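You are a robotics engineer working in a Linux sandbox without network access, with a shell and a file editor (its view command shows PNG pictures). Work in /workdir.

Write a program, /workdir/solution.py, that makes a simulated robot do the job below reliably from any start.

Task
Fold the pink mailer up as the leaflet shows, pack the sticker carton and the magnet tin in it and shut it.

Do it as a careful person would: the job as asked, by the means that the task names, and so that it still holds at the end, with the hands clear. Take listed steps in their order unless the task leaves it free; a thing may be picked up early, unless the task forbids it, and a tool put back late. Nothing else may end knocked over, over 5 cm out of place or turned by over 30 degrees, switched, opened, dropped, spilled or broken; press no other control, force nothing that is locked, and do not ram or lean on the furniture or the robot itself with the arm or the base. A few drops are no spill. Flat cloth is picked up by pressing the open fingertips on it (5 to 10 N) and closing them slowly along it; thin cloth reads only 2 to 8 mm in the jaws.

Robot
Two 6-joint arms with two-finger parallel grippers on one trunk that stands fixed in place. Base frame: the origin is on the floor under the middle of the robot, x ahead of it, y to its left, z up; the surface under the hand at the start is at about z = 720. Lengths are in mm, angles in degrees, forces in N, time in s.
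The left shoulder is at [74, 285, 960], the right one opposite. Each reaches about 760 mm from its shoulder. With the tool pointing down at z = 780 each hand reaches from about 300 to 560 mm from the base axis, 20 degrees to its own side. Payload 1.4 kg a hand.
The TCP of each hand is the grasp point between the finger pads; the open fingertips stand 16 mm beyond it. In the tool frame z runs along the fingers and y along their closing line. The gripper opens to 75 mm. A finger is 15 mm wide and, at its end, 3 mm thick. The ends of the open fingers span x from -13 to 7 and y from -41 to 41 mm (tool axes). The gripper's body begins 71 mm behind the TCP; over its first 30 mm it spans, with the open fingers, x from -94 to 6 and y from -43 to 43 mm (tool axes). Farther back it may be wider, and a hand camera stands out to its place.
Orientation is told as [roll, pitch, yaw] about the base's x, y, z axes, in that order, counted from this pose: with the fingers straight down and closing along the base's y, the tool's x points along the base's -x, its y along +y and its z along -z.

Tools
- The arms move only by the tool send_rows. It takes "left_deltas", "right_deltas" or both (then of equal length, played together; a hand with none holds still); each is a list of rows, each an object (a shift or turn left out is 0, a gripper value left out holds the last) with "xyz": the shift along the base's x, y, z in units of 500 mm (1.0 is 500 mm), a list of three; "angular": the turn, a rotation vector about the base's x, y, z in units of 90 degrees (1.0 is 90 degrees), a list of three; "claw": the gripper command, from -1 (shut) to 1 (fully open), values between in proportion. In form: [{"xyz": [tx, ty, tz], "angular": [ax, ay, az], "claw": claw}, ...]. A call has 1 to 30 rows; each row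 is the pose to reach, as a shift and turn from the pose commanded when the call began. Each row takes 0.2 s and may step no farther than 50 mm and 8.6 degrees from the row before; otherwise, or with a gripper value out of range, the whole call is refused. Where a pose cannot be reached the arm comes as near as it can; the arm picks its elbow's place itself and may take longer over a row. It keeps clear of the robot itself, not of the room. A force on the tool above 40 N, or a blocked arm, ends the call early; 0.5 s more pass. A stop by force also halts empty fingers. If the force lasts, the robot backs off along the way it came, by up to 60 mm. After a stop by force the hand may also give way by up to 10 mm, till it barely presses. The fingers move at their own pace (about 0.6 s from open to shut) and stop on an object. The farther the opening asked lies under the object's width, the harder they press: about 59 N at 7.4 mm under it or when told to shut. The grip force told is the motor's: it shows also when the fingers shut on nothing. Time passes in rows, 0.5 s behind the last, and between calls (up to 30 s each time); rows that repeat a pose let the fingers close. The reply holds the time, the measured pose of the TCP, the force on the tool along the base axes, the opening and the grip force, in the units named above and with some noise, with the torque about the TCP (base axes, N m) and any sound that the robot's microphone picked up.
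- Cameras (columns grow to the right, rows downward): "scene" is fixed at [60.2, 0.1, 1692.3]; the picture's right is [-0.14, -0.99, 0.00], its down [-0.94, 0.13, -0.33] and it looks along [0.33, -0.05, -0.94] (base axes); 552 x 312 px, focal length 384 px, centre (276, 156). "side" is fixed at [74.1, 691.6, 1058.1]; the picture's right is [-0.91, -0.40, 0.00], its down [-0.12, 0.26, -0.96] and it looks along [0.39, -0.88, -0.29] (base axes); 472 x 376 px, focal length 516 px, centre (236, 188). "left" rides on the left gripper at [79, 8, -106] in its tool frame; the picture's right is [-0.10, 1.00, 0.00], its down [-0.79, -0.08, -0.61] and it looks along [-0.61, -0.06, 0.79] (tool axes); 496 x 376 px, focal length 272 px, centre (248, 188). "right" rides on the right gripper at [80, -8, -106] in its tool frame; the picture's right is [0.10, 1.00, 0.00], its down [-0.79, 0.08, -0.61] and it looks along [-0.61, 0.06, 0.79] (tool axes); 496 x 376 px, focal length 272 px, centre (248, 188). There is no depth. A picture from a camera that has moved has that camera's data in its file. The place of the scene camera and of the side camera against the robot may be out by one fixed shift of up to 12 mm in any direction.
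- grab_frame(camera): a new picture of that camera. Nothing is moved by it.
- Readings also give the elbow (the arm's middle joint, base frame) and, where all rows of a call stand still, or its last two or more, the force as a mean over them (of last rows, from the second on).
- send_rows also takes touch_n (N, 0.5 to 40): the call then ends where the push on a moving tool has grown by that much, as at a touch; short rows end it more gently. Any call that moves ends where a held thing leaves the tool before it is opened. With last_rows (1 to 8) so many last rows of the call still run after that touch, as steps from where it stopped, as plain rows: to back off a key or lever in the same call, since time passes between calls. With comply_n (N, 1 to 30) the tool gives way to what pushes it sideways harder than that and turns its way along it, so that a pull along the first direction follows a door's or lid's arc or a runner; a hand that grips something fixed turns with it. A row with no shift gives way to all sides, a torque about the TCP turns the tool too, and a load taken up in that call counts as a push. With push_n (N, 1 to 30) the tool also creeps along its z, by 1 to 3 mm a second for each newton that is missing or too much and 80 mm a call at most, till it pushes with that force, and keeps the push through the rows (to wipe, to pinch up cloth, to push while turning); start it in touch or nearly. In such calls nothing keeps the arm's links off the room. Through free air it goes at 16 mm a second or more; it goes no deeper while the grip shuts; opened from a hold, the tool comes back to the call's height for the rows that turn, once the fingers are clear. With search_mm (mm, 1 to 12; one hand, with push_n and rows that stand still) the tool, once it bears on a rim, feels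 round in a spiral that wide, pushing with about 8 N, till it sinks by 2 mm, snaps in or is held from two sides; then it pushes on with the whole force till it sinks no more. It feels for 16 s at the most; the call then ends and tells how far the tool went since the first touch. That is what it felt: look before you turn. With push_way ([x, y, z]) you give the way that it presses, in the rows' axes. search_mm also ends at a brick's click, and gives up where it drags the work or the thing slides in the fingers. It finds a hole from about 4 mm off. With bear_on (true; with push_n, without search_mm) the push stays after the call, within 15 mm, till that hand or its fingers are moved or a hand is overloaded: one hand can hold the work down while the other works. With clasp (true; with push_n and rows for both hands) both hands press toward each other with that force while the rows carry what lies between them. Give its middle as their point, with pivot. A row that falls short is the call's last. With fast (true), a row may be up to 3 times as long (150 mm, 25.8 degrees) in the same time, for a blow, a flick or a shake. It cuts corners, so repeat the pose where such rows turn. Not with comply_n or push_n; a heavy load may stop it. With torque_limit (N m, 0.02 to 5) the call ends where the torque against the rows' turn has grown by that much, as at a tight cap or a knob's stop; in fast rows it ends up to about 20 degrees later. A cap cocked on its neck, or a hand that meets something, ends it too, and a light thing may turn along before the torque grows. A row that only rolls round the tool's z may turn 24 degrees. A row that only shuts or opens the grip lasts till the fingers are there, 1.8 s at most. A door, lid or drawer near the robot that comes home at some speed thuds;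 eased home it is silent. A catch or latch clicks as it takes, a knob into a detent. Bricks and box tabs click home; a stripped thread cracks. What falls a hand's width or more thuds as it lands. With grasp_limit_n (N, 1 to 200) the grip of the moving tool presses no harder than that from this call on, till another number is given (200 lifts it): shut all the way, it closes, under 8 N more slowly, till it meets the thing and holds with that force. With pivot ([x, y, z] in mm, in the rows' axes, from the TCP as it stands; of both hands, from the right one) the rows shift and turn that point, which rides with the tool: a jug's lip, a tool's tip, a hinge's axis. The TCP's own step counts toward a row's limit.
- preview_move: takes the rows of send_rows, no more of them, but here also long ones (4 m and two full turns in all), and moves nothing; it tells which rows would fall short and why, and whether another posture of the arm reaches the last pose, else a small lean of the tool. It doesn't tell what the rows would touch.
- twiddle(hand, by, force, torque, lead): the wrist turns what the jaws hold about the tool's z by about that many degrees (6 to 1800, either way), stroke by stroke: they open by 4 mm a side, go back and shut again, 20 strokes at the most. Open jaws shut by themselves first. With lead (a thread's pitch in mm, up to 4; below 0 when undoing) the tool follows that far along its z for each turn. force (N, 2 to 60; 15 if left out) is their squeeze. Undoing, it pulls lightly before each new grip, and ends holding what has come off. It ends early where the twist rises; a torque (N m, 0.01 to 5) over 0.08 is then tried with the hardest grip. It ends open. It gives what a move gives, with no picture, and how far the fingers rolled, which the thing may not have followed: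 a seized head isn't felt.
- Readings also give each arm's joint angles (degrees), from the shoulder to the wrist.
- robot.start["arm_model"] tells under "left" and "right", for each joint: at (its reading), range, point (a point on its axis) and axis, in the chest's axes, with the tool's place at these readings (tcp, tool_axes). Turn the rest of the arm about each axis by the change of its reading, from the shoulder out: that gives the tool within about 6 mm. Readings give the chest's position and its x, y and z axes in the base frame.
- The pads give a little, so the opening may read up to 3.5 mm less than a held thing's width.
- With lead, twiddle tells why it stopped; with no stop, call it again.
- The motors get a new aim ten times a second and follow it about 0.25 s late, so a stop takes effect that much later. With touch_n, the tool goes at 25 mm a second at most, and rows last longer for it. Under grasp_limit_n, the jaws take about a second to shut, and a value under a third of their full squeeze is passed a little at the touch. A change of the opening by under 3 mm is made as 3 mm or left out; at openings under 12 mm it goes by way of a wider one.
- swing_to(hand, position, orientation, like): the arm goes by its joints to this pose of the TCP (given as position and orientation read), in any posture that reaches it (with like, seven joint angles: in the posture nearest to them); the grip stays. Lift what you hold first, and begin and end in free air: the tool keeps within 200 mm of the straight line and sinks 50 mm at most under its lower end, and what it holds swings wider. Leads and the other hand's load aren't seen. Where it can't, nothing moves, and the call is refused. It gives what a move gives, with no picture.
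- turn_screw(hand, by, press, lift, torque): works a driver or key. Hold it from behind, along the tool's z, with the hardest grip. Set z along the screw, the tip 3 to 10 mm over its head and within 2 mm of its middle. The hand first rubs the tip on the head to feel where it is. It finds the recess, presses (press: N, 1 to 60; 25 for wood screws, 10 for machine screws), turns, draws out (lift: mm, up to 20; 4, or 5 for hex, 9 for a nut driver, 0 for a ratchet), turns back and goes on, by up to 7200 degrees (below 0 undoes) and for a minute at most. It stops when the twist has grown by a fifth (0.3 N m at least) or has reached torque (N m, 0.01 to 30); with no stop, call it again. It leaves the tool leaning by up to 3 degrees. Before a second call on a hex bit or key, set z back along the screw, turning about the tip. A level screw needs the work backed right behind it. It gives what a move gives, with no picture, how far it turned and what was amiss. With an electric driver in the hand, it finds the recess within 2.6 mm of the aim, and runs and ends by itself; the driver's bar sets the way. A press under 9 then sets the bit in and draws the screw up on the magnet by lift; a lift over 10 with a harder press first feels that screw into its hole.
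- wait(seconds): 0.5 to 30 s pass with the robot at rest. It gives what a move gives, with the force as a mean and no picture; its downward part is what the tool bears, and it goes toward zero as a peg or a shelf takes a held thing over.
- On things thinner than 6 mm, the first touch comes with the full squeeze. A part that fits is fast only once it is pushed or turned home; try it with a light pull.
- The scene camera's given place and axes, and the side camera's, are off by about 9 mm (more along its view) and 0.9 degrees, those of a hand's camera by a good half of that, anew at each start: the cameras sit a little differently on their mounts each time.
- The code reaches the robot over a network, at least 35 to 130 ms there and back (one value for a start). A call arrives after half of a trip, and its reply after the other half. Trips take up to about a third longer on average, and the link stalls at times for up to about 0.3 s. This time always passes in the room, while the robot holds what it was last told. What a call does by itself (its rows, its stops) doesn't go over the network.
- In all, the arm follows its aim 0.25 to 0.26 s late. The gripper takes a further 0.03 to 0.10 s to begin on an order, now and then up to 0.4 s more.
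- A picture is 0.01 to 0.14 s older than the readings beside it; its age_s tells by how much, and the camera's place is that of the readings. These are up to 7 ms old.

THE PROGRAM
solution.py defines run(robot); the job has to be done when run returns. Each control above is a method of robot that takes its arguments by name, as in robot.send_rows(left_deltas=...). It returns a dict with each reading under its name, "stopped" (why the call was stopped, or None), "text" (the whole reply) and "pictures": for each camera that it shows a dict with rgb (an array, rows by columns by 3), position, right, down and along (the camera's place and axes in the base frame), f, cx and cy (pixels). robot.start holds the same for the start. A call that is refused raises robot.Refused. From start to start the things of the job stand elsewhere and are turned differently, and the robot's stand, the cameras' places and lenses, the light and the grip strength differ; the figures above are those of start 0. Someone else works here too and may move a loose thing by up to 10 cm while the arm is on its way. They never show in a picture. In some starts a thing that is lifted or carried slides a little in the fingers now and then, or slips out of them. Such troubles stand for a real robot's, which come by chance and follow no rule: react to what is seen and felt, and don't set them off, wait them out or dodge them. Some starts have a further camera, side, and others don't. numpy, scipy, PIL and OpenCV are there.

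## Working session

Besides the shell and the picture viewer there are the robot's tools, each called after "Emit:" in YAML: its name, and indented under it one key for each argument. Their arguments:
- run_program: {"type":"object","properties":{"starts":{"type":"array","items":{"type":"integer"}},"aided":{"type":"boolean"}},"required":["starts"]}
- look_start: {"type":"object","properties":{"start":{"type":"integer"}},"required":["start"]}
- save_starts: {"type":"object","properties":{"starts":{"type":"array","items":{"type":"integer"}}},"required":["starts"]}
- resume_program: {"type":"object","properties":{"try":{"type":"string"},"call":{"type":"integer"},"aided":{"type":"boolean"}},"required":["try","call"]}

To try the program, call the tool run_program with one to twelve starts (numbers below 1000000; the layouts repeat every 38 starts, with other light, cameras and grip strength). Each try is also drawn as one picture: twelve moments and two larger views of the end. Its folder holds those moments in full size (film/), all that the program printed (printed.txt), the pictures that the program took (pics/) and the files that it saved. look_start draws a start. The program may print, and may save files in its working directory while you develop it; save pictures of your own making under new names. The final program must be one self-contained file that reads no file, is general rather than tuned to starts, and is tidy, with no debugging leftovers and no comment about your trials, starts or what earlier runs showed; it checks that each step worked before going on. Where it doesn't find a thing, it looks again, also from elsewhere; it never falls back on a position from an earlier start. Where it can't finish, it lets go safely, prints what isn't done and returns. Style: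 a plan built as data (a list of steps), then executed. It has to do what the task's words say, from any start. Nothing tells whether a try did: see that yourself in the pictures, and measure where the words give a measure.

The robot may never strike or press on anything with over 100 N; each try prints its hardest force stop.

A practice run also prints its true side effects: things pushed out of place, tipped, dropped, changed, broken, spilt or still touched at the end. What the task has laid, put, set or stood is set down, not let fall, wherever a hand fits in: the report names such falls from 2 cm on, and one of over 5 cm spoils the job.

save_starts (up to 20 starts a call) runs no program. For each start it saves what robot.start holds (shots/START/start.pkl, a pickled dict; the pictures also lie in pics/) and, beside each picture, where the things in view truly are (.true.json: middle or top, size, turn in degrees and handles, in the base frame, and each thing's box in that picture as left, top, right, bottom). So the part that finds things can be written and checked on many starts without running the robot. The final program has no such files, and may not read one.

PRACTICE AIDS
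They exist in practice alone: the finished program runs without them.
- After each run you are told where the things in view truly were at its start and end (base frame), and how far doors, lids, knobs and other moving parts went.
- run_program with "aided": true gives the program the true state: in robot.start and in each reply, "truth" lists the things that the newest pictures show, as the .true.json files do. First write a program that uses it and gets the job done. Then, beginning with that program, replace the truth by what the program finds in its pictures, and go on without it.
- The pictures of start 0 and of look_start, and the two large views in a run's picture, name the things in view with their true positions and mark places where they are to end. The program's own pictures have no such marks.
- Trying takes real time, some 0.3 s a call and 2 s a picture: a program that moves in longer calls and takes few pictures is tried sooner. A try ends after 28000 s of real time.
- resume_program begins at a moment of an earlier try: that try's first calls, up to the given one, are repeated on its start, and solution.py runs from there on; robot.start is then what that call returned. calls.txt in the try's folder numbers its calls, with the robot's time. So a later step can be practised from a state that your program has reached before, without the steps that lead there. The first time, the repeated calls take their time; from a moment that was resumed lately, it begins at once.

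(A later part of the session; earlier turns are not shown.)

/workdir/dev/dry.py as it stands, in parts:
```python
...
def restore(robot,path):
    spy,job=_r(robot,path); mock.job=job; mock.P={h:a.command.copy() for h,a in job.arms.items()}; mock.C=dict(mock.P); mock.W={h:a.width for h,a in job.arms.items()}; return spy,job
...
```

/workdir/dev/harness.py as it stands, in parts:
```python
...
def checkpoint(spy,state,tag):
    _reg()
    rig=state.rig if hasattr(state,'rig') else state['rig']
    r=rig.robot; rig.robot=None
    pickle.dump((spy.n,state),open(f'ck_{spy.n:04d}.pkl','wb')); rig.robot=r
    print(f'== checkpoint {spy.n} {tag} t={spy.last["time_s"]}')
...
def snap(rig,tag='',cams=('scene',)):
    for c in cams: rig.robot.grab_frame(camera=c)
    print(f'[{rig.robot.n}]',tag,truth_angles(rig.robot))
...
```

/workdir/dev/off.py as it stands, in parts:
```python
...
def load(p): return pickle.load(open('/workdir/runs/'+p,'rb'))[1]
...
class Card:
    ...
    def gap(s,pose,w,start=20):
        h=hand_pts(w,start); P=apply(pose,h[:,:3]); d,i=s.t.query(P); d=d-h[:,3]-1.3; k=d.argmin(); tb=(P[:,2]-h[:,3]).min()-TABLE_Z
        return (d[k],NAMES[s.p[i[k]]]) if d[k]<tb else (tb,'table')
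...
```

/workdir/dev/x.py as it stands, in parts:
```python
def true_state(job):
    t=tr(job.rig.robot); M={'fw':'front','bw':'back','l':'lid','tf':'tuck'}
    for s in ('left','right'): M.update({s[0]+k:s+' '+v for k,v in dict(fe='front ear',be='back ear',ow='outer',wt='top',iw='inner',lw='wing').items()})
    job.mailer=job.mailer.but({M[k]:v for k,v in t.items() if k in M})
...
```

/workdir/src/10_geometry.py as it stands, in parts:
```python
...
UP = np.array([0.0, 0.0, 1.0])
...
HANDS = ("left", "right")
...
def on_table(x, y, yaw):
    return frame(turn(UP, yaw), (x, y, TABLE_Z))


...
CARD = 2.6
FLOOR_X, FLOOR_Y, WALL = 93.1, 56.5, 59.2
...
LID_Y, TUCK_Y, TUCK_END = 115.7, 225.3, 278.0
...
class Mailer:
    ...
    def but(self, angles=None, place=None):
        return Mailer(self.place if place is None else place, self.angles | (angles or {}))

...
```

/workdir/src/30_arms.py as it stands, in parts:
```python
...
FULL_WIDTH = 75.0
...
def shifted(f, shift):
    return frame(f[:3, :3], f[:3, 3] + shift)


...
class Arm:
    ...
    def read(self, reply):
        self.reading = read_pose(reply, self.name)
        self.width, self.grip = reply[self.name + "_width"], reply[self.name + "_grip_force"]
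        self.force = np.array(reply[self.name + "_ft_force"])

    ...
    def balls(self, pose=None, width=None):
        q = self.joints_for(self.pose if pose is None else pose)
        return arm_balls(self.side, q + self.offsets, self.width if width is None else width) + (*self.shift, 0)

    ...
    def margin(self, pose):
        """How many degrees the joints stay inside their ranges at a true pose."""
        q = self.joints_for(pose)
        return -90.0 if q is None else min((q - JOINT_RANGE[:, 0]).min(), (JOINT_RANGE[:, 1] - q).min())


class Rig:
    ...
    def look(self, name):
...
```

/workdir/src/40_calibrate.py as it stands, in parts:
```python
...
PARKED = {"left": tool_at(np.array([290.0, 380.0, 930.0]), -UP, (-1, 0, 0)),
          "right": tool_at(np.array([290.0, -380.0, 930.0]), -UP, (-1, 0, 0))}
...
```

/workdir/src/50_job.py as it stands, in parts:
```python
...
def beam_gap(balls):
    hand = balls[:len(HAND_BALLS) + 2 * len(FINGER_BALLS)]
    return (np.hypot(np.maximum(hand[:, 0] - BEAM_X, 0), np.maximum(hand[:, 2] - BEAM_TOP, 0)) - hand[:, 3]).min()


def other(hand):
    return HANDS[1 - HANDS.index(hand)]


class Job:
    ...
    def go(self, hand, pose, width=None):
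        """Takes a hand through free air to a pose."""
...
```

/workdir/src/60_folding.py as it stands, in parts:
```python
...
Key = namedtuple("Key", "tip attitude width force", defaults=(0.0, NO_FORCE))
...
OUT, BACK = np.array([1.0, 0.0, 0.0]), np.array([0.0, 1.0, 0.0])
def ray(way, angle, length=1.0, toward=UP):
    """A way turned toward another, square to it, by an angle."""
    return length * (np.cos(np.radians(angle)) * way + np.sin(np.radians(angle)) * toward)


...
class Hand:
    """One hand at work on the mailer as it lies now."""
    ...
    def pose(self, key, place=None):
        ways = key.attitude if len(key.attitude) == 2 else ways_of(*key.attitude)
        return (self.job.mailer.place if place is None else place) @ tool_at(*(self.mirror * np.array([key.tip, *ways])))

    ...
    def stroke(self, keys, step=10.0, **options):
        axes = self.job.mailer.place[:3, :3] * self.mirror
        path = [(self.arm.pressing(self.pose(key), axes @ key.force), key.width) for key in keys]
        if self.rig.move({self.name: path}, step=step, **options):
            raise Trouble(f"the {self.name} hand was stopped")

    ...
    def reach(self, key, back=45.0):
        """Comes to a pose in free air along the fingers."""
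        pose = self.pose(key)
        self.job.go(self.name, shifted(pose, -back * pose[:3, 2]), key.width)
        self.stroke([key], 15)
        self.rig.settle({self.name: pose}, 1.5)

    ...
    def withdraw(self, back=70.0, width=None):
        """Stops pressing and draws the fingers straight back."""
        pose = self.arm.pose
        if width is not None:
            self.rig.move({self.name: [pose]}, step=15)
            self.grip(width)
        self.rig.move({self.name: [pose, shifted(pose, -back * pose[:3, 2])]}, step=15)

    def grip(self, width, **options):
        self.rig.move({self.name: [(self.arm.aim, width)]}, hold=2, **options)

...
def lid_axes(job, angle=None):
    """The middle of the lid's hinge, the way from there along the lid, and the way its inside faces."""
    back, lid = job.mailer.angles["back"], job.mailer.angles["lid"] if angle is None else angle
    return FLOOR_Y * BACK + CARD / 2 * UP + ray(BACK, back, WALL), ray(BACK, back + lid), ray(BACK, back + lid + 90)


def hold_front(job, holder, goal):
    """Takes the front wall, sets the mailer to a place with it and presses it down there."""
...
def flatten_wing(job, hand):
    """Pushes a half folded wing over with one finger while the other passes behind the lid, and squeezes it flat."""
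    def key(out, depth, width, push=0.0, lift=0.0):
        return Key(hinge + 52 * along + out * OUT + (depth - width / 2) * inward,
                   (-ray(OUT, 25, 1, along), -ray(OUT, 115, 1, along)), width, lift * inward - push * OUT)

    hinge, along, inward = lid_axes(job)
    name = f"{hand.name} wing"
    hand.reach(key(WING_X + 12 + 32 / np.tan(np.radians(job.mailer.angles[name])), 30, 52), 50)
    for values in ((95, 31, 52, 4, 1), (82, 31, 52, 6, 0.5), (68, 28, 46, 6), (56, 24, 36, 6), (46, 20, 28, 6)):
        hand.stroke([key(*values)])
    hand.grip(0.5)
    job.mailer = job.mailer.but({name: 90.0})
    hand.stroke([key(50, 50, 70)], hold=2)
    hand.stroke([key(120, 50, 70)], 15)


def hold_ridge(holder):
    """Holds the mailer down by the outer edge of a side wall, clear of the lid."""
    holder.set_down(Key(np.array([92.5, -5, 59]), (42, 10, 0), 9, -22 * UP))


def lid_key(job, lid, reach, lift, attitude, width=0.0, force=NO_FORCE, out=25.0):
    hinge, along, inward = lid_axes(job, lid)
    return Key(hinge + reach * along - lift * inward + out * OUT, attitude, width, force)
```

```bash
cd /workdir && cat dev/harness.py dev/x.py dev/e11.py dev/e18.py dev/e20.py dev/e21.py dev/e29.py dev/e31.py dev/build.sh dev/b.sh dev/dry.py dev/off.py v/t.py
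```

```text
# ================================================================ DEV HARNESS
import pickle, os, time, traceback
np.set_printoptions(suppress=True, linewidth=200, precision=1)
class Spy:
    def __init__(s, robot, n=0):
        s._r=robot; s.start=robot.start; s.n=n; s.log=[]; s.Refused=robot.Refused; s.truth=None; s.last=robot.start; s.verbose=False
    def __getattr__(s,name):
        f=getattr(s._r,name)
        def call(**k):
            r=f(**k); s.n+=1
            if 'truth' in r: s.truth=r['truth']
            if 'time_s' in r: s.last=r
            s.log.append((s.n,name,k,r))
            if r.get('stopped'): print('   [%d] stopped: %s'%(s.n,r['stopped']))
            if 'time_s' in r:
                extra=[l for l in r['text'].split('\n') if not l.startswith(('time_s','left_','right_','chest','left joints','right joints','stopped','stops so far'))]
                if any(extra): print('   [%d]'%s.n,extra)
            return r
        return call
def truth_angles(spy):
    T={t['name'].replace('pink mailer','').strip():t for t in (spy.truth or [])}
    sh=lambda n:''.join(w[0] for w in n.split())
    m=T.get('')
    return (f"box {m['centre']} yaw {m['yaw']} tilt {m['tilt']} " if m else '')+' '.join(f"{sh(n)}={t['now']:.0f}" for n,t in sorted(T.items()) if 'now' in t)
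def _reg():
    import sys,types
    m=types.ModuleType('<run_path>'); m.__dict__.update(globals()); sys.modules['<run_path>']=m
def checkpoint(spy,state,tag):
    _reg()
    rig=state.rig if hasattr(state,'rig') else state['rig']
    r=rig.robot; rig.robot=None
    pickle.dump((spy.n,state),open(f'ck_{spy.n:04d}.pkl','wb')); rig.robot=r
    print(f'== checkpoint {spy.n} {tag} t={spy.last["time_s"]}')
def restore(robot,path):
    _reg()
    n,state=pickle.load(open('/workdir/runs/'+path,'rb')); spy=Spy(robot,n)
    state.rig.robot=spy; state.rig.__dict__.setdefault('clicks',0)
    return spy,state
def st(rig,box,h,tag=''):
    a=rig.arms[h]; I=inverse(box)
    print(f'[{rig.robot.n}]',tag,h,'tip',apply(I,a.tip),'aim',apply(I,apply(a.aim,TIP)),'F',I[:3,:3]@a.force,'w',a.width)
def snap(rig,tag='',cams=('scene',)):
    for c in cams: rig.robot.grab_frame(camera=c)
    print(f'[{rig.robot.n}]',tag,truth_angles(rig.robot))
def tr(spy):
    T={t['name'].replace('pink mailer','').strip():t for t in (spy.truth or [])}
    sh=lambda n:''.join(w[0] for w in n.split())
    return {sh(n):t['now'] for n,t in T.items() if 'now' in t}
KLOG=[]
_take=Rig.take
_send=Rig.send
def _send2(self,rows,options):
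    r=_send(self,rows,options); rep=self.robot.last
    for h,a in self.arms.items(): KLOG.append((h,a.command.copy(),a.reading.copy(),np.array(rep[h+'_ft_force']),np.array(rep[h+'_torque']),np.array(rep[h+'_joint angles']),h in rows))
    job=getattr(self.robot,'__dict__',{}).get('trace')
    if job:
        I=inverse(job.mailer.place); f=lambda v:'('+','.join('%.0f'%x for x in v)+')'; g=lambda v:'(%.0f,%.0f,%.1f)'%tuple(v)
        print('  %d'%self.robot.n,*['%s%s w%s F%s'%(h[0],g(apply(I,self.arms[h].tip)),'%.1f g%.0f'%(self.arms[h].width,self.arms[h].grip) if self.arms[h].grip>2 and self.arms[h].width>1 else '%.0f'%self.arms[h].width,f(I[:3,:3]@self.arms[h].push())) for h in rows],'|',changes(self.robot))
    return r
_SEEN={}
def changes(spy):
    T={t['name']:t for t in (spy.truth or [])}; now=dict(tr(spy)); out=[]
    m=T.get('pink mailer')
    if m: now.update(x=m['centre'][0],y=m['centre'][1],yaw=m['yaw'],tilt=m['tilt'])
        if abs(v-_SEEN.get(k,0))>=1.5: out.append('%s=%.0f'%(k,v)); _SEEN[k]=v
    return ' '.join(out)
Rig.send=_send2
def spring(a):
    qc=arm_joints(a.side,a.command); q=arm_joints(a.side,a.reading)
    tip=apply(arm_links(a.side,q)[-1],TIP)
    J=np.array([apply(arm_links(a.side,q+.01*s)[-1],TIP)-tip for s in np.eye(6)])/np.radians(.01)
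    tau=np.radians(qc-q)*JOINT_STIFFNESS; W=1/np.array([4,5,4,1,.7,.5])
    return np.linalg.lstsq(J*W[:,None],tau*W,rcond=None)[0]
def report(job,fit=None,tag=''):
    m=job.mailer; sh=lambda n:''.join(w[0] for w in n.split()) if ' ' in n else n
    print(f'[{job.rig.robot.n}]',tag,'seen',m.place[:2,3],round(yaw_of(m.place),1),' '.join(f'{sh(n)}={a:.0f}' for n,a in m.angles.items() if a),'' if fit is None else f'share {fit.share():.2f} n {fit.found.sum()}')
    print('     true',' '.join(w for w in truth_angles(job.rig.robot).split() if not w.endswith(('=0','=-0'))))
def overlay(fit,name):
    ims=[]
    for p,c,mk in zip(fit.pictures,fit.cameras,fit.marks):
        im=cv2.resize((p.rgb*(0.6+0.4*p.free[...,None]))[:,:,::-1].astype(np.uint8),None,fx=2,fy=2,interpolation=cv2.INTER_CUBIC)
        for o in fit.mailer.outlines(): cv2.polylines(im,[np.clip(2*p.project(o,c)+.5,-5e3,5e3).astype(np.int32)],True,(255,80,0),1)
        for px in mk[2]: cv2.circle(im,tuple((2*px+.5).astype(int).tolist()),1,(0,255,0),-1)
        u,v=np.clip(2*p.project(apply(fit.mailer.place,(0,20,40)),c),(300,300),np.array(im.shape[1::-1])-300).astype(int)
        ims.append(im[v-300:v+300,u-300:u+300])
    cv2.imwrite(name+'.png',np.hstack(ims))
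def nz(spy): return ' '.join(w for w in truth_angles(spy).split() if not w.endswith(('=0','=-0')))
def true_state(job):
    t=tr(job.rig.robot); M={'fw':'front','bw':'back','l':'lid','tf':'tuck'}
    for s in ('left','right'): M.update({s[0]+k:s+' '+v for k,v in dict(fe='front ear',be='back ear',ow='outer',wt='top',iw='inner',lw='wing').items()})
    job.mailer=job.mailer.but({M[k]:v for k,v in t.items() if k in M})
def pinch_turn(job,hand,goal):
    m=job.mailer; fw=m.angles['front']
    k=Key(np.array([45,-FLOOR_Y,0])+ray(-BACK,fw,38),(12,90-fw,90),40)
    hand.reach(k,50); hand.rig.move({hand.name:[(hand.arm.aim,0.5)]},hold=3)
    hand.rig.move({hand.name:[shifted(hand.pose(k,between(m.place,goal,s)),2*UP) for s in np.linspace(0,1,9)[1:]]},step=15,swing=6)
    job.mailer=m.but(place=goal); hand.rig.move({hand.name:[(hand.arm.aim,40)]},hold=2); hand.withdraw(60)
def look(job,tag,cams=('scene','left','right')):
    job.rig.robot.grab_frame(camera='scene'); true_state(job)
    spy=job.rig.robot; t=spy.__dict__.get('trace'); spy.trace=None
    for h in HANDS:
        if h in cams: job.watch(h)
    for c in cams[::-1]: spy.grab_frame(camera=c); true_state(job)
    fit=job.track(cams); report(job,fit,tag); checkpoint(spy,job,tag); spy.trace=t; return fit
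def quiet(spy,f,*a):
    t=spy.__dict__.get('trace'); spy.trace=None; f(*a); spy.trace=t
_settle=Rig.settle
def _qs(self,*a,**k):
    t=self.robot.__dict__.get('trace'); self.robot.trace=None; _settle(self,*a,**k); self.robot.trace=t
Rig.settle=_qs
_go=Job.go
def _qg(self,*a,**k):
    t=self.rig.robot.__dict__.get('trace'); self.rig.robot.trace=None; _go(self,*a,**k); self.rig.robot.trace=t
Job.go=_qg
def lean_pose(arm,tip):
    best=None
    out=unit([tip[0]-60,tip[1]-300*arm.side,0])
    for o in range(0,36,5):
        T=tool_at(tip,-UP+np.tan(np.radians(o))*out+np.array([0,-.2*arm.side,0]),np.array([-1,.5*arm.side,0]))
        sc=min(arm.margin(T),18)-o*.05
        if best is None or sc>best[0]: best=(sc,T)
    return best[1]
def drag(job,goal):
    rig=job.rig; box=job.mailer.place
    mid=between(box,goal,.5); pts={}
    for h,a in rig.arms.items():
        for d in range(190,60,-10):
            p=apply(inverse(mid),mid[:3,3]+(0,d*a.side,0))+(0,15,0)
            if all(panel_at(p[:2]+o)>0 for o in np.array([(0,0),(14,0),(-14,0),(0,14),(0,-14)])): break
        pts[h]=p
    P=lambda h,s: lean_pose(rig.arms[h],apply(between(box,goal,s),pts[h]))
    ends={h:(P(h,0),P(h,1)) for h in HANDS}
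    Q=lambda h,s: shifted(between(*ends[h],s),apply(between(box,goal,s),pts[h])-apply(between(*ends[h],s),TIP))
    for h in HANDS: job.go(h,shifted(Q(h,0),(0,0,50)),0)
    rig.move({h:[shifted(Q(h,0),(0,0,14))] for h in HANDS})
    rig.move({h:[a.pressing(Q(h,0),(0,0,-6))] for h,a in rig.arms.items()},step=7)
    rig.move({h:[a.pressing(Q(h,s),(0,0,-6)) for s in np.linspace(0,1,7)[1:]] for h,a in rig.arms.items()},step=12)
    err={h:(apply(goal,pts[h])-a.tip)*[1,1,0] for h,a in rig.arms.items()}
    rig.move({h:[shifted(a.aim,err[h])] for h,a in rig.arms.items()},step=10)
    rig.move({h:[a.pose,shifted(a.pose,(0,0,50))] for h,a in rig.arms.items()})
    job.mailer=job.mailer.but(place=goal); print('drag',pts,yaw_of(goal))
    report(job,job.track(('scene',)))
def start(robot):
    spy=Spy(robot); job=Job(spy); rig=job.rig
    for h in HANDS: job.go(h,PARKED[h])
    p=rig.look('scene'); g=Fit([p],search_mailer(p,Mailer(on_table(400,-50,0)),330,np.arange(0,360,5),6),radii=(5,3,2)).mailer
    job.mailer=calibrate(rig,g); report(job)
    checkpoint(spy,job,'cal'); return spy,job
def run(robot):
    spy,job=start(robot); rig=job.rig
    for k in range(5):
        e=-yaw_of(job.mailer.place)
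        if abs(e)<3: break
        drag(job,on_table(420,-20,-e+np.clip(e*1.15,-50,50)))
    fit=job.track(); report(job,fit); overlay(fit,'o1'); box=job.mailer.place
    checkpoint(spy,job,'yaw0')
    r=rig.arms['right']; I=inverse(box); R=box[:3,:3]
    def F(a,z,t,w,X=-35):
        c=np.array([0,-np.cos(np.radians(t)),np.sin(np.radians(t))]); p=np.array([0,-np.sin(np.radians(t)),-np.cos(np.radians(t))])
        return box@tool_at(np.array([X,-56.5+a,z])+c*w/2,p,np.array([-1.,0,0]))
    def s(tag=''):
        T=I@r.pose; y=T[:3,1]*np.sign(T[1,1]); m=apply(T,TIP)
        print(tag,'A',(m+y*r.width/2)[1:],'B',(m-y*r.width/2)[1:],'w',r.width,'g',spy.last['right_grip_force'],'F',(I[:3,:3]@spring(r))[1:],'fw',tr(spy).get('fw'),truth_angles(spy)[:32])
    job.go('left',PARKED['left'])
    job.go('right',F(11,50,-2,75),75); rig.move({'right':[F(11,12,-2,75)]}); rig.settle({'right':F(11,12,-2,75)}); spy.grab_frame(camera='scene')
    rig.move({'right':[F(11,-3,-2,75),r.pressing(F(11,0,-2,75),(0,0,-12))]},step=6); s('down')
    rig.move({'right':[(r.pressing(F(11,0,-2,70),(0,0,-12)),0)]},hold=4,grasp_limit_n=10); s('shut')
    w=r.width
    for t in (-2,4,8,12,16,24,32,40):
        rig.move({'right':[(r.pressing(F(9,0,t,w),(0,0,-22)),0)]},step=6,swing=4); s(t)
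    spy.grab_frame(camera='side');spy.grab_frame(camera='scene')
    rig.move({'right':[(r.pressing(F(9,0,40,w),(0,0,-8)),75)]},hold=2); s('open')
    rig.move({'right':[(F(9,40,40,w),75)]},hold=2,grasp_limit_n=200); s('up')
def run(robot):
    spy,job=restore(robot,'025_start19/ck_0071.pkl'); rig=job.rig; snap(rig); spy.trace=job
    L,R=Hand(job,'left',-1),Hand(job,'right',-1)
    raise_front(job,L,R); look(job,'front')
    raise_back(job,R,L); look(job,'back')
def run(robot):
    spy,job=restore(robot,'043_start19/ck_0117.pkl'); rig=job.rig; snap(rig); spy.trace=job
    L,R=Hand(job,'left',-1),Hand(job,'right',-1)
    raise_back(job,R,L); look(job,'back')
    job.go('right',PARKED['right']); quiet(spy,pinch_turn,job,L,on_table(420,0,-90)); look(job,'turned')
    L,R=Hand(job,'left'),Hand(job,'right')
    for w,h in ((R,L),(L,R)):
        quiet(spy,hold_floor,h); fold_ear(job,w,'back'); fold_ear(job,w,'front'); w.withdraw(); h.withdraw(); look(job,'ears')
def run(robot):
    spy,job=restore(robot,'044_start19/ck_0246.pkl'); rig=job.rig; snap(rig); spy.trace=job
    L,R=Hand(job,'left'),Hand(job,'right')
    hold_ear(job,L); look(job,'held',('scene','right'))
    peel(R,156*OUT,OUT,61)
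    R.stroke([cup(12,25,0,30,-2*OUT,48)])
    R.follow([cup(25,30,0,50),cup(50,35,0,52),cup(68,40,30,55),cup(80,50,55,55),cup(85,65,62,55),cup(86,80),cup(87,95),cup(87,110)])
    snap(rig,'',('side','scene')); checkpoint(spy,job,'half')
    R.follow([cup(88,125),cup(90,140),cup(90,155),cup(90,168)])
    R.stroke([cup(90,180,0.5,0)],hold=3); snap(rig,'',('side','scene')); checkpoint(spy,job,'squeezed')
    R.stroke([cup(90,180)._replace(width=30)],hold=2); R.withdraw(70)
    look(job,'side',('scene','right'))
def run(robot):
    spy,job=restore(robot,'053_start19/ck_0316.pkl'); rig=job.rig; snap(rig); true_state(job)
    L,R=Hand(job,'left'),Hand(job,'right')
    spy.trace=job
    quiet(spy,hold_beside,R); roll_side(job,L); job.go("left",PARKED["left"]); R.withdraw(80)
    look(job,'sides')
def run(robot):
    spy,job=restore(robot,'058_start19/ck_0368.pkl'); rig=job.rig; snap(rig); true_state(job)
    job.mailer=job.mailer.but({'right top':88,'right back ear':90})
    L,R=Hand(job,'left'),Hand(job,'right')
    L.set_down(Key(np.array([88.5, 0, 63]), (0, 12, 0), 0, -20 * UP)); L.withdraw(30); job.go('right',PARKED['right'])
    hold_front(job,L,on_table(415,0,-105)); look(job,'held',('scene','right'))
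    fold_tuck(job,R); look(job,'tuck',('scene','right'));  spy.trace=job
    fold_wing(job,R); look(job,'wing',('scene','right')); spy.trace=None
    job.go('right',PARKED['right']); L.withdraw(60,30); job.go('left',PARKED['left'])
    hold_front(job,R,on_table(415,0,-78)); look(job,'held',('scene','left'))
    fold_wing(job,L); look(job,'wing',('scene','left')); spy.trace=job
    flatten_wing(job,L); look(job,'flat',('scene','left'))
#!/bin/bash
# build.sh [experiment file]: dev build ; no argument: final build
cd /workdir
if [ -n "$1" ]; then cat src/*.py dev/harness.py dev/x.py $1 > solution.py; else cat src/*.py > solution.py; fi
python3 -c "import ast;ast.parse(open('solution.py').read())"
#!/bin/bash
cd /workdir && dev/build.sh dev/$1.py && python3 dev/dry.py
"""kinematic dry run of solution.py (resumed experiments): catches crashes, reach and row limits"""
import sys,types,pickle,io,contextlib,os,traceback
os.makedirs('/tmp/dry',exist_ok=True); os.chdir('/tmp/dry')
m=types.ModuleType('<run_path>'); sys.modules['<run_path>']=m; exec(compile(open('/workdir/solution.py').read(),'solution.py','exec'),m.__dict__); g=m.__dict__
import numpy as np; R=g['Rotation']
class Refused(Exception): pass
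class Mock:
    Refused=Refused
    def __init__(s): s.start=pickle.load(open('/workdir/shots/19/start.pkl','rb')); s.job=None; s.t=0; s.low=99
    def reply(s):
        r={'time_s':s.t,'stopped':None,'text':''}
        for h in g['HANDS']:
            T=s.P[h]; r[h+'_position']=T[:3,3]; r[h+'_orientation']=R.from_matrix(T[:3,:3]@g['TOOL_DOWN'].T).as_euler('xyz',degrees=True)
            r[h+'_width']=s.W[h]; r[h+'_ft_force']=[0,0,0]; r[h+'_torque']=[0,0,0]; r[h+'_grip_force']=0; r[h+'_joint angles']=[0]*7
        return r
    def send_rows(s,**k):
        for h in g['HANDS']:
            T0=last=s.C[h]
            for row in k.get(h+'_deltas',[]):
                T=g['frame'](R.from_rotvec(np.array(row['angular'])*90,degrees=True).as_matrix()@T0[:3,:3],T0[:3,3]+500*np.array(row['xyz']))
                d,a=g['apart'](last,T)
                if d>50 or a>8.6: raise Refused(f'step {d:.0f} {a:.1f}')
                last=T; s.W[h]=(row['claw']+1)*37.5
            s.P[h]=last; s.C[h]=last
            dz=g['TABLE_Z']-g['apply'](s.job.arms[h].as_true(last),g['TIP'])[2]
            if dz>0: last=s.P[h]=g['shifted'](last,(0,0,dz))
            a=s.job.arms[h]; B=a.balls(a.as_true(last),s.W[h])
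            if g['beam_gap'](B)<0: print('!! beam',h,round(g['beam_gap'](B)),[f.name+':'+str(f.lineno) for f in traceback.extract_stack() if 'solution' in f.filename][1:4],file=sys.stderr)
        A=[a.balls(a.as_true(s.P[h]),s.W[h]) for h,a in s.job.arms.items()]
        if g['gap'](*A)<3: print('!! hands close %.0f'%g['gap'](*A),'call',s.job.rig.robot.n,file=sys.stderr)
        s.t+=.2*len(k.get('left_deltas') or k.get('right_deltas'))+.5
        return s.reply()
    def grab_frame(s,camera): return {'pictures':{camera:s.start['pictures'].get(camera,s.start['pictures']['scene'])}}
    def swing_to(s,**k): return s.reply()
    def wait(s,seconds): return s.reply()
mock=Mock(); _r=g['restore']
def restore(robot,path):
    spy,job=_r(robot,path); mock.job=job; mock.P={h:a.command.copy() for h,a in job.arms.items()}; mock.C=dict(mock.P); mock.W={h:a.width for h,a in job.arms.items()}; return spy,job
g['restore']=restore
def track(self,cameras=("scene","left","right"),*a,**k):
    for h in g['HANDS']:
        if h in cameras: self.watch(h)
g['Job'].track=track; g['overlay']=lambda *a:None; g['checkpoint']=lambda *a:None
out=io.StringIO()
try:
    with contextlib.redirect_stdout(out): g['run'](mock)
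    print('dry ok t=%.0f'%mock.t,[l for l in out.getvalue().split('\n') if 'tight' in l])
except Exception: print(out.getvalue()[-300:]); print(traceback.format_exc()[-900:])
import glob,sys,types,pickle
src=''.join(open(f).read() for f in sorted(glob.glob('/workdir/src/*.py')))
m=types.ModuleType('<run_path>'); exec(src,m.__dict__); sys.modules['<run_path>']=m; globals().update({k:v for k,v in m.__dict__.items() if not k.startswith('__')})
np.set_printoptions(suppress=True,linewidth=200,precision=1)
def load(p): return pickle.load(open('/workdir/runs/'+p,'rb'))[1]
def hand_pts(w,start=20):
    P=[]
    for z in np.arange(16-start,-61,-6.):
        x0,x1,t=[np.interp(-z,-FINGER[:,0],FINGER[:,k]) for k in (1,2,3)]
        for x in np.linspace(x0,x1,max(2,int((x1-x0)/10))):
            for s in (-1,1): P+=[(x,s*(w/2+t),z,0),(x,s*w/2,z,0)]
    for z in (-62,-71):
        for x in np.linspace(-94,6,9): P+=[(x,s*y,z,0) for s in(-1,1) for y in (0,20,43)]
    return np.vstack([P,HAND_BALLS])
def fine_card(mailer,skip=()):
    g=np.array([(x,y,CARD/2) for x in np.arange(-216,217,5.) for y in np.arange(-114,280,5.)]); p=panel_at(g[:,:2]).astype(int)-1
    g=np.vstack([g,RIM_POINT+CARD/2*UP]); p=np.concatenate([p,RIM_PANEL]); k=(p>=0)&~np.isin(p,[NAMES.index(n) for n in skip])
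    return placed(np.array(list(mailer.frames().values())),p[k],g[k]),p[k]
from scipy.spatial import cKDTree
class Card:
    def __init__(s,mailer,skip=()): pts,s.p=fine_card(mailer,skip); s.t=cKDTree(pts)
    def gap(s,pose,w,start=20):
        h=hand_pts(w,start); P=apply(pose,h[:,:3]); d,i=s.t.query(P); d=d-h[:,3]-1.3; k=d.argmin(); tb=(P[:,2]-h[:,3]).min()-TABLE_Z
        return (d[k],NAMES[s.p[i[k]]]) if d[k]<tb else (tb,'table')
def box_tool(place,s,tip,lean,pitch,roll=0):
    t=np.tan(np.radians([lean,pitch])); r=np.radians(roll)
    return place@tool_at(np.array(tip)*(s,1,1),(-s*t[0],t[1],-1),np.array([s*np.sin(r),-np.cos(r),0]))
exec(open('/workdir/dev/off.py').read())
job=load('059_start19/ck_0408.pkl'); job.mailer=job.mailer.but({'lid':-25,'tuck':63,'back':89})
n='right'; W,H=Hand(job,n),Hand(job,other(n))
def wk(angle,slant,side,s=62,r=24):
    hinge,along,inward=lid_axes(job); radial=ray(OUT,angle,1,inward)
    return Key(hinge+s*along+WING_X*OUT+r*radial,(-ray(radial,slant,1,along),side*ray(radial,slant+90,1,along)),3)
for dy in (0,20):
  job.mailer=m0=job.mailer.but(place=on_table(425,0,-90-dy))
  hk=Key(np.array([55,-57.5,33]),(30,0,90),3); hb=H.arm.balls(H.pose(hk),3)
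  print('dy',dy,'holder',round(H.arm.margin(H.pose(hk))),Card(m0,('front',)).gap(H.pose(hk),30))
  def row(k,m,skip=(),st=20):
      P=W.pose(k); mg=W.arm.margin(P)
      return '%d/%d/%d'%(mg,gap(W.arm.balls(P,3),hb),Card(m,skip).gap(P,k.width,st)[0]) if mg>-90 else 'x'
  for slant,side in ((0,1),(0,-1),(20,1),(20,-1),(40,1),(40,-1)):
    print('  ',slant,side,[row(wk(a,slant,side),m0.but({n+' wing':a}),(n+' wing',)) for a in (0,45,90,110,125,140)])
```

```bash
cd /workdir && python3 -c "
import json
d=json.load(open('shots/19/pics/000_scene.true.json')) if __import__('os').path.exists('shots/19/pics/000_scene.true.json') else None
import glob
print(glob.glob('shots/19/pics/*'))
for t in d['things']: print(json.dumps(t)[:420])
"; tail -c 2500 runs/060_start19/printed.txt; ls runs/060_start19 runs/060_start19/pics | head -60
```

```text
['shots/19/pics/000_scene.png', 'shots/19/pics/000_left.json', 'shots/19/pics/000_left.png', 'shots/19/pics/000_side.true.json', 'shots/19/pics/000_scene.json', 'shots/19/pics/000_scene.true.json', 'shots/19/pics/000_right.true.json', 'shots/19/pics/000_right.png', 'shots/19/pics/000_left.true.json', 'shots/19/pics/000_side.json', 'shots/19/pics/000_right.json', 'shots/19/pics/000_side.png']
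{"name": "pink mailer", "centre": [436.0, -38.0, 721.0], "size": [186.0, 113.0, 3.0], "yaw": -84.0, "tilt": 0, "foot_top_z": [720.0, 723.0], "box": [236, 171, 302, 231]}
{"name": "sticker carton", "centre": [576.0, 327.0, 728.0], "size": [75.0, 48.0, 17.0], "yaw": -65.0, "tilt": 0, "foot_top_z": [720.0, 737.0], "box": [212, 95, 236, 114]}
{"name": "pink mailer inside", "top": [440.0, -37.0, 723.0], "size": [142.0, 86.0], "yaw": -84.0}
{"name": "magnet tin", "centre": [585.0, -243.0, 728.0], "size": [54.0, 54.0, 17.0], "yaw": -157.0, "tilt": 0, "foot_top_z": [720.0, 737.0], "box": [337, 202, 355, 219]}
{"name": "pink mailer left front ear", "centre": [339.0, 67.0, 721.0], "handles": [[340.0, 87.0, 721.0]], "moves": "turns", "axis": [0.99, 0.11, 0.0], "pivot": [339.0, 42.0, 721.0], "now": -0.0, "shut_open": [90.0, 0.0], "box": [217, 189, 236, 210]}
{"name": "pink mailer left inner wall", "centre": [415.0, 149.0, 721.0], "handles": [[412.0, 170.0, 721.0]], "moves": "turns", "axis": [0.99, 0.11, 0.0], "pivot": [418.0, 120.0, 721.0], "now": 0.0, "shut_open": [90.0, 0.0], "box": [210, 152, 242, 184]}
{"name": "pink mailer left wall top", "centre": [418.0, 117.0, 721.0], "moves": "turns", "axis": [0.99, 0.11, 0.0], "pivot": [419.0, 114.0, 721.0], "now": 0.0, "shut_open": [90.0, 0.0], "box": [222, 161, 243, 185]}
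{"name": "pink mailer left outer wall", "centre": [422.0, 85.0, 721.0], "moves": "turns", "axis": [0.99, 0.11, 0.0], "pivot": [425.0, 55.0, 721.0], "now": -0.0, "shut_open": [90.0, 0.0], "box": [222, 161, 257, 196]}
{"name": "pink mailer front wall", "centre": [351.0, -47.0, 721.0], "moves": "turns", "axis": [-0.11, 0.99, 0.0], "pivot": [380.0, -44.0, 721.0], "now": -0.0, "shut_open": [90.0, 0.0], "box": [225, 197, 280, 245]}
{"name": "pink mailer left back ear", "centre": [507.0, 86.0, 721.0], "handles": [[501.0, 105.0, 721.0]], "moves": "turns", "axis": [0.99, 0.11, 0.0], "pivot": [512.0, 61.0, 721.0], "now": 0.0, "shut_open": [90.0, 0.0], "box": [248, 154, 268, 171]}
{"name": "pink mailer back wall", "centre": [521.0, -28.0, 721.0], "moves": "turns", "axis": [0.11, -0.99, 0.0], "pivot": [492.0, -31.0, 721.0], "now": -0.0, "shut_open": [90.0, 0.0], "box": [258, 159, 312, 203]}
{"name": "pink mailer left lid wing", "centre": [594.0, 85.0, 721.0], "handles": [[604.0, 106.0, 721.0]], "moves": "turns", "axis": [0.99, 0.11, 0.0], "pivot": [594.0, 63.0, 721.0], "now": 0.0, "shut_open": [90.0, 0.0], "box": [267, 134, 289, 159]}
{"name": "pink mailer right front ear", "centre": [365.0, -161.0, 721.0], "handles": [[371.0, -180.0, 721.0]], "moves": "turns", "axis": [-0.99, -0.11, 0.0], "pivot": [360.0, -137.0, 721.0], "now": 0.0, "shut_open": [90.0, 0.0], "box": [269, 231, 291, 251]}
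{"name": "pink mailer right outer wall", "centre": [450.0, -160.0, 721.0], "moves": "turns", "axis": [-0.99, -0.11, 0.0], "pivot": [446.0, -130.0, 721.0], "now": -0.0, "shut_open": [90.0, 0.0], "box": [281, 204, 317, 242]}
{"name": "pink mailer right inner wall", "centre": [457.0, -225.0, 721.0], "handles": [[459.0, -246.0, 721.0]], "moves": "turns", "axis": [-0.99, -0.11, 0.0], "pivot": [454.0, -196.0, 721.0], "now": 0.0, "shut_open": [90.0, 0.0], "box": [298, 216, 331, 253]}
{"name": "pink mailer lid", "centre": [605.0, -19.0, 721.0], "moves": "turns", "axis": [0.11, -0.99, 0.0], "pivot": [551.0, -25.0, 721.0], "now": 0.0, "shut_open": [90.0, 0.0], "box": [271, 137, 329, 188]}
=90 liw=89 low=90 lwt=90 l=-26 riw=92 row=90 rwt=87
== checkpoint 410 tuck t=585.5
  412 r(108,81,115.8) w36 F(-1,0,-0) | lfe=90 fw=91 lwt=90 liw=89 low=90 rwt=87 l=-26 bw=90 row=90 riw=92 tf=65 x=413 y=-2 yaw=-106
  415 r(106,84,113.1) w2.2 g57 F(-1,0,-0) | 
  416 r(103,72,119.4) w2.2 g56 F(1,-0,1) | rlw=28 l=-24
  417 r(95,62,123.7) w2.2 g57 F(-1,2,-2) | rlw=57 l=-21
  418 r(82,55,125.0) w2.2 g57 F(0,2,-1) | rlw=87 l=-19
  419 r(68,59,125.6) w2.2 g58 F(1,-0,3) | rlw=117 tf=57
  420 r(93,63,124.4) w2.2 g57 F(-0,1,-1) | rlw=60 l=-20
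  421 r(94,63,124.1) w2.2 g58 F(0,1,-1) | rlw=58
  422 r(95,62,122.3) w30 F(-0,1,-1) | l=-26
  423 r(123,24,160.3) w30 F(-0,2,-2) | 
[429] wing seen [412.   -2.1] -104.6 front=91 back=89 lid=-26 tuck=62 lo=88 lt=179 li=85 lfe=90 lbe=90 lw=-0 ro=90 rt=86 ri=92 rfe=89 rbe=90 rw=58 share 0.63 n 188
     true box [414.0, -1.0, 722.0] yaw -105.0 tilt 0 bw=90 fw=91 lfe=90 liw=89 low=90 lwt=90 l=-26 riw=92 rlw=58 row=90 rwt=87
== checkpoint 429 wing t=610.5
[451] held seen [414.2   6.8] -75.4 front=91 back=91 lid=-27 tuck=58 lo=90 lt=90 li=90 lfe=90 lbe=90 lw=-2 ro=89 rt=88 ri=92 rfe=89 rbe=90 rw=58 share 0.73 n 256
     true box [414.0, 5.0, 721.0] yaw -76.0 tilt 0 bw=90 fw=91 liw=89 low=90 lwt=90 l=-26 riw=92 rlw=58 row=90 rwt=87 tf=57
== checkpoint 451 held t=641.0
   [458] ['the left forearm leant on something, up to 5 N']
[468] wing seen [416.9   6.6] -76.5 front=91 back=89 lid=-25 tuck=59 lo=90 lt=90 li=90 lfe=90 lbe=90 lw=60 ro=89 rt=88 ri=92 rfe=89 rbe=90 rw=58 share 0.72 n 251
     true box [418.0, 6.0, 721.0] yaw -77.0 tilt 0 bw=90 fw=91 liw=89 llw=59 low=90 lwt=90 l=-26 riw=92 rlw=58 row=90 rwt=87 tf=56
== checkpoint 468 wing t=664.3
  470 l(-114,78,106.9) w52 F(0,-0,0) | llw=59 x=418 y=6 yaw=-77
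  472 l(-86,70,114.8) w52 F(1,-0,0) | llw=87
  473 l(-68,68,118.0) w52 F(1,0,0) | llw=105 l=-31
  474 l(-57,70,119.7) w45 F(2,0,-1) | llw=122 l=-29
  475 l(-44,73,120.4) w36 F(2,-0,-1) | llw=139 l=-27
  476 l(-42,77,118.7) w27 F(5,-1,-1) | llw=150 tf=44
  477 l(-41,82,117.1) w8.1 g10 F(4,-1,-1) | llw=172 l=-25 tf=14
  478 l(-50,65,110.5) w70 F(-0,0,0) | llw=101 l=-28 tf=34
  479 l(-122,65,111.4) w70 F(0,0,0) | 
[485] flat seen [417.5   7.8] -77.1 front=91 back=89 lid=-26 tuck=37 lo=92 lt=91 li=90 lfe=85 lbe=90 lw=102 ro=89 rt=88 ri=92 rfe=89 rbe=90 rw=60 share 0.66 n 264
     true box [419.0, 5.0, 721.0] yaw -77.0 tilt 0 bw=91 fw=91 liw=89 llw=101 low=90 lwt=90 l=-28 riw=92 rlw=58 row=90 rwt=87 tf=34
== checkpoint 485 flat t=687.8
runs/060_start19:
calls.txt
ck_0390.pkl
ck_0410.pkl
ck_0429.pkl
ck_0451.pkl
ck_0468.pkl
ck_0485.pkl
film
film.png
pics
printed.txt
solution.py

runs/060_start19/pics:
425_right.json
425_right.png
426_scene.json
426_scene.png
442_scene.json
442_scene.png
444_right.json
444_right.png
445_scene.json
445_scene.png
446_scene.json
446_scene.png
447_right.json
447_right.png
462_scene.json
462_scene.png
464_right.json
464_right.png
465_scene.json
465_scene.png
466_scene.json
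466_scene.png
467_right.json
467_right.png
481_scene.json
481_scene.png
483_right.json
483_right.png
484_scene.json
484_scene.png
485_scene.json
485_scene.png
486_right.json
486_right.png
503_scene.json
503_scene.png
505_left.json
505_left.png
506_scene.json
506_scene.png
507_scene.json
507_scene.png
508_left.json
508_left.png
520_scene.json
```

```bash
cd /workdir
cat > v/t.py <<'E'
exec(open('/workdir/dev/off.py').read())
job=load('060_start19/ck_0468.pkl'); job.mailer=job.mailer.but({'lid':-25,'tuck':60,'back':90})
for n in HANDS:
  W,H=Hand(job,n),Hand(job,other(n))
  def wk(out,depth,width,slant,side,s):
    hinge,along,inward=lid_axes(job)
    return Key(hinge+s*along+out*OUT+(depth-width/2)*inward,(-ray(OUT,slant,1,along),side*ray(OUT,slant+90,1,along)),width)
  for dy in (0,13):
    job.mailer=m0=job.mailer.but(place=on_table(415,0,-90+dy*W.arm.side))
    hk=Key(40*OUT-FLOOR_Y*BACK+39*UP,(42,-5,90),3); hb=H.arm.balls(H.pose(hk),3)
    print(n,'dy',dy)
    def row(k,m,skip=(),st=0):
      P=W.pose(k); mg=W.arm.margin(P); c=Card(m,skip).gap(P,k.width,st)
      return '%d/%d/%d%s'%(mg,gap(W.arm.balls(P,k.width),hb),c[0],c[1][-4:]) if mg>-90 else 'x'
    for slant,side,s in ((25,-1,52),(0,1,60),(12,1,60),(25,1,60),(10,-1,45),(0,-1,50)):
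      print('  ',slant,side,s,[row(wk(*v,slant,side,s),m0,(n+' wing','lid')) for v in ((160,30,52),(114,30,52),(82,31,52),(56,24,36),(46,20,28),(46,8,10),(50,50,70))])
E
python3 v/t.py
```

```text
left dy 0
   25 -1 52 ['-8/195/61able', '6/154/55uter', '17/126/28tuck', '17/110/3tuck', '17/105/0tuck', '17/114/0tuck', '17/89/9tuck']
   0 1 60 ['-47/197/12able', '-46/155/12able', '-36/127/13able', '-36/111/13able', '-36/107/9uter', '-36/115/7uter', '-36/91/17able']
   12 1 60 ['-6/197/29able', '7/155/29able', '5/127/29able', '-3/111/30able', '-10/107/24uter', '-10/116/23uter', '-8/91/31uter']
   25 1 60 ['0/196/50able', '12/155/50able', '18/127/45tuck', '12/111/31tuck', '9/107/26tuck', '9/116/25tuck', '10/91/33tuck']
   10 -1 45 ['-17/195/19able', '4/154/19able', '3/126/19able', '4/109/20able', '5/105/14tuck', '5/114/11tuck', '4/89/24able']
   0 -1 50 ['x', '-66/154/2able', '-1/126/2able', '1/110/2able', '2/106/2able', '2/114/1able', '2/89/6able']
left dy 13
   25 -1 52 ['17/195/61able', '17/154/55uter', '18/126/28tuck', '19/110/3tuck', '20/105/0tuck', '20/114/0tuck', '20/89/9tuck']
   0 1 60 ['-36/197/12able', '-36/155/12able', '-36/127/13able', '-36/111/13able', '-36/107/9uter', '-36/115/7uter', '-36/91/17able']
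   12 1 60 ['5/197/29able', '-21/155/29able', '-39/127/29able', '-49/111/30able', '-52/107/24uter', '-52/116/23uter', '-52/91/31uter']
   25 1 60 ['18/196/50able', '3/155/50able', '-8/127/45tuck', '-17/111/31tuck', '-20/107/26tuck', '-20/116/25tuck', '-20/91/33tuck']
   10 -1 45 ['3/195/19able', '6/154/19able', '9/126/19able', '12/109/20able', '13/105/14tuck', '13/114/11tuck', '13/89/24able']
   0 -1 50 ['-1/196/2able', '2/154/2able', '3/126/2able', '4/110/2able', '5/106/2able', '5/114/1able', '4/89/6able']
right dy 0
   25 -1 52 ['-2/195/61able', '12/154/55uter', '22/126/28tuck', '22/110/3tuck', '22/105/0tuck', '22/114/0tuck', '22/89/9tuck']
   0 1 60 ['-45/197/12able', '-36/155/12able', '-36/127/13able', '-36/111/13able', '-36/107/9uter', '-36/115/7uter', '-36/91/17able']
   12 1 60 ['0/197/29able', '11/155/29able', '3/127/29able', '-14/111/30able', '-20/107/24uter', '-20/116/23uter', '-18/91/31uter']
   25 1 60 ['4/196/50able', '17/155/50able', '15/127/45tuck', '7/111/31tuck', '4/107/26tuck', '4/116/25tuck', '4/91/33tuck']
   10 -1 45 ['-8/195/19able', '9/154/19able', '9/126/19able', '10/109/20able', '11/105/14tuck', '11/114/11tuck', '11/89/24able']
   0 -1 50 ['-63/196/2able', '1/154/2able', '5/126/2able', '8/110/2able', '9/106/2able', '9/114/1able', '9/89/6able']
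right dy 13
   25 -1 52 ['22/195/61able', '23/154/55uter', '24/126/28tuck', '25/110/3tuck', '26/105/0tuck', '26/114/0tuck', '26/89/9tuck']
   0 1 60 ['-36/197/12able', '-36/155/12able', '-36/127/13able', '-36/111/13able', '-36/107/9uter', '-36/115/7uter', '-36/91/17able']
   12 1 60 ['2/197/29able', '-31/155/29able', '-46/127/29able', '-54/111/30able', '-56/107/24uter', '-56/116/23uter', '-56/91/31uter']
   25 1 60 ['15/196/50able', '-2/155/50able', '-14/127/45tuck', '-23/111/31tuck', '-26/107/26tuck', '-25/116/25tuck', '-25/91/33tuck']
   10 -1 45 ['9/195/19able', '13/154/19able', '16/126/19able', '19/109/20able', '20/105/14tuck', '20/114/11tuck', '20/89/24able']
   0 -1 50 ['0/196/2able', '1/154/2able', '3/126/2able', '4/110/2able', '5/106/2able', '5/114/1able', '4/89/6able']
```

```bash
cd /workdir && python3 - <<'E'
s=open('src/60_folding.py').read()
s=s.replace('''        return Key(hinge + 52 * along + out * OUT + (depth - width / 2) * inward,
                   (-ray(OUT, 25, 1, along), -ray(OUT, 115, 1, along)), width, lift * inward - push * OUT)''','''        return Key(hinge + 42 * along + out * OUT + (depth - width / 2) * inward,
                   (-ray(OUT, 13, 1, along), -ray(OUT, 103, 1, along)), width, lift * inward - push * OUT)''')
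s=s.replace('''        hand.stroke([key(*values)])
    hand.grip(0.5)
    job.mailer = job.mailer.but({name: 90.0})''','''        hand.stroke([key(*values)])
    hand.grip(10)
    job.mailer = job.mailer.but({name: 90.0})''')
i=s.index('def lid_key')
s=s[:i]+'''def shut_lid(job, hand):
    """Swings the lid over with one finger, bends the tuck flap in with the other and presses the lid home."""
    def key(gape, slope, width=FULL_WIDTH, push=2.5):
        hinge, along, inward = lid_axes(job, 180 - gape - job.mailer.angles["back"])
        return Key(hinge + 82 * along - CARD / 2 * inward + ray(along, slope, width / 2, inward) + 15 * OUT,
                   (ray(along, slope + 90, 1, inward), OUT), width, push * inward)

    def tucked(gape, tuck):
        span = ray(OUT, tuck, 36) + (TUCK_Y - LID_Y - 82) * OUT + ray(OUT, tuck - 90, CARD / 2) + CARD / 2 * UP
        return key(gape, np.degrees(np.arctan2(span[2], span[0])), np.linalg.norm(span))

    gape = 180 - job.mailer.angles["back"] - job.mailer.angles["lid"]
    hand.reach(key(gape + 20, gape + 20, push=0), 85)
    hand.stroke([key(gape, gape, push=0), key(100, 100, push=1.5)])
    for gape, slope in ((85, 85), (75, 74), (65, 62), (55, 50), (45, 37), (35, 25)):
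        hand.stroke([key(gape, slope)])
    for values in ((35, 45), (35, 70), (35, 95), (35, 114), (28, 114), (21, 114)):
        hand.stroke([tucked(*values)], swing=6)
    hand.stroke([key(20, 40, 46), key(18, 18, 60)], swing=6)
    for gape, push in ((12, 3), (6, 3), (0, 4), (0, 12), (0, 22)):
        hand.stroke([key(gape, gape, push=push)])
    job.mailer = job.mailer.but({"lid": 90.0, "tuck": 90.0})
'''
open('src/60_folding.py','w').write(s)
E
cat > dev/e32.py <<'E'
def run(robot):
    spy,job=restore(robot,'060_start19/ck_0468.pkl'); rig=job.rig; snap(rig); true_state(job)
    L,R=Hand(job,'left'),Hand(job,'right')
    spy.trace=job
    flatten_wing(job,L); spy.trace=None
    job.go('left',PARKED['left']); R.withdraw(60,30); job.go('right',PARKED['right'])
    hold_front(job,L,on_table(415,0,-100)); look(job,'held',('scene','right')); spy.trace=job
    flatten_wing(job,R); spy.trace=None
    job.go('right',PARKED['right']); L.withdraw(60,30); look(job,'free',('scene','right'))
    hold_ridge(L); look(job,'ridge',('scene','right'));  spy.trace=job
    shut_lid(job,R); snap(rig,'',('side','scene')); checkpoint(spy,job,'pressed')
    R.withdraw(60); snap(rig,'',('side','scene'))
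E
dev/b.sh e32
```

```text
en [415.   0.] -100.0 front=91 back=89 lid=-25 tuck=59 lo=90 lt=90 li=90 lfe=90 lbe=90 lw=90 ro=89 rt=88 ri=92 rfe=89 rbe=90 rw=90 
     true 
[517] ridge seen [415.   0.] -100.0 front=91 back=89 lid=-25 tuck=59 lo=90 lt=90 li=90 lfe=90 lbe=90 lw=90 ro=89 rt=88 ri=92 rfe=89 rbe=90 rw=90 
     true 

                        ~~~~~~~~^^^^^^
  File "solution.py", line 1396, in run
    shut_lid(job,R); snap(rig,'',('side','scene')); checkpoint(spy,job,'pressed')
    ~~~~~~~~^^^^^^^
  File "solution.py", line 1260, in shut_lid
    hand.reach(key(gape + 20, gape + 20, push=0), 85)
    ~~~~~~~~~~^^^^^^^^^^^^^^^^^^^^^^^^^^^^^^^^^^^^^^^
  File "solution.py", line 978, in reach
    self.job.go(self.name, shifted(pose, -back * pose[:3, 2]), key.width)
    ~~~~~~~~~~~^^^^^^^^^^^^^^^^^^^^^^^^^^^^^^^^^^^^^^^^^^^^^^^^^^^^^^^^^^
  File "solution.py", line 1384, in _qg
    t=self.rig.robot.__dict__.get('trace'); self.rig.robot.trace=None; _go(self,*a,**k); self.rig.robot.trace=t
                                                                       ~~~^^^^^^^^^^^^^
  File "solution.py", line 881, in go
    raise Trouble(f"the {hand} hand cannot reach")
<run_path>.Trouble: the right hand cannot reach
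```

```bash
cd /workdir && cat > v/t.py <<'E'
exec(open('/workdir/dev/off.py').read())
job=load('060_start19/ck_0468.pkl'); job.mailer=job.mailer.but({'lid':-25,'tuck':60,'back':90,'left wing':92,'right wing':92})
n='right'
W,H=Hand(job,n),Hand(job,other(n))
def key(gape, slope, width=75, side=1, lean=0, X=15):
    hinge, along, inward = lid_axes(job, 90 - gape)
    return Key(hinge + 82 * along - CARD / 2 * inward + ray(along, slope, width / 2, inward) + X * OUT,
                   (ray(ray(along, slope + 90, 1, inward),lean,1,-OUT), side*OUT), width)
for x,yaw in ((415,-90),(390,-90),(415,-110),(415,-130),(415,-150),(415,-70)):
    job.mailer=m0=job.mailer.but(place=on_table(x,0,yaw))
    hk=Key(np.array([92.5, -5, 59]), (42, 10, 0), 9); hb=H.arm.balls(H.pose(hk),9)
    print(x,yaw,'holder',round(H.arm.margin(H.pose(hk))),round(beam_gap(hb)),[round(Card(m0.but({'lid':l})).gap(H.pose(hk),9)[0]) for l in (-25,20,50,90)])
    def row(k,back=0):
      P=W.pose(k); P=shifted(P,-back*P[:3,2]); mg=W.arm.margin(P)
      return '%d/%d'%(mg,gap(W.arm.balls(P,k.width),hb)) if mg>-90 else 'x'
    for side,lean in ((1,0),(1,20),(-1,0),(-1,20)):
      print('  ',side,lean,row(key(135,135,75,side,lean),85),[row(key(*v,side,lean)) for v in ((135,135,75),(90,90,75),(35,25,75),(35,65,38),(21,65,38),(0,0,75))])
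E
python3 v/t.py
```

```text
415 -90 holder 46 120 [17, 17, 16, 17]
   1 0 x ['x', '0/73', '8/55', '59/60', '49/62', '33/33']
   1 20 1/162 ['21/97', '29/109', '31/91', '54/96', '42/98', '57/69']
   -1 0 x ['-2/74', '-5/78', '-8/70', '-14/66', '-14/50', '-12/55']
   -1 20 6/166 ['2/112', '0/117', '-3/104', '-3/104', '-1/100', '-6/96']
390 -90 holder 46 95 [17, 17, 16, 17]
   1 0 x ['x', '9/73', '13/55', '59/60', '47/62', '36/33']
   1 20 12/162 ['28/97', '33/109', '35/91', '50/96', '39/98', '60/69']
   -1 0 -4/111 ['-3/74', '-7/78', '-10/70', '-17/66', '-18/50', '-15/55']
   -1 20 5/166 ['1/112', '-2/117', '-5/104', '-6/104', '-3/100', '-9/96']
415 -110 holder 42 186 [17, 17, 16, 17]
   1 0 x ['x', '0/73', '8/55', '40/60', '42/62', '28/33']
   1 20 21/154 ['35/97', '38/109', '42/91', '65/96', '50/98', '61/69']
   -1 0 -21/96 ['-21/74', '-27/70', '-30/70', '-42/66', '-46/50', '-37/55']
   -1 20 -14/166 ['-17/112', '-23/117', '-30/104', '-28/104', '-26/100', '-34/96']Traceback (most recent call last):
  File "/workdir/v/t.py", line 11, in <module>
    hk=Key(np.array([92.5, -5, 59]), (42, 10, 0), 9); hb=H.arm.balls(H.pose(hk),9)
                                                         ~~~~~~~~~~~^^^^^^^^^^^^^^
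  File "<string>", line 569, in balls
TypeError: unsupported operand type(s) for +: 'NoneType' and 'float'
```

```bash
cd /workdir && python3 - <<'E'
s=open('src/60_folding.py').read()
s=s.replace('''(ray(along, slope + 90, 1, inward), OUT), width, push * inward)''','''(ray(ray(along, slope + 90, 1, inward), 18, 1, -OUT), OUT), width, push * inward)''')
open('src/60_folding.py','w').write(s)
E
sed -i 's/on_table(415,0,-100)/on_table(410,0,-103)/' dev/e32.py; dev/b.sh e32
```

```text
dry ok t=91 []
```

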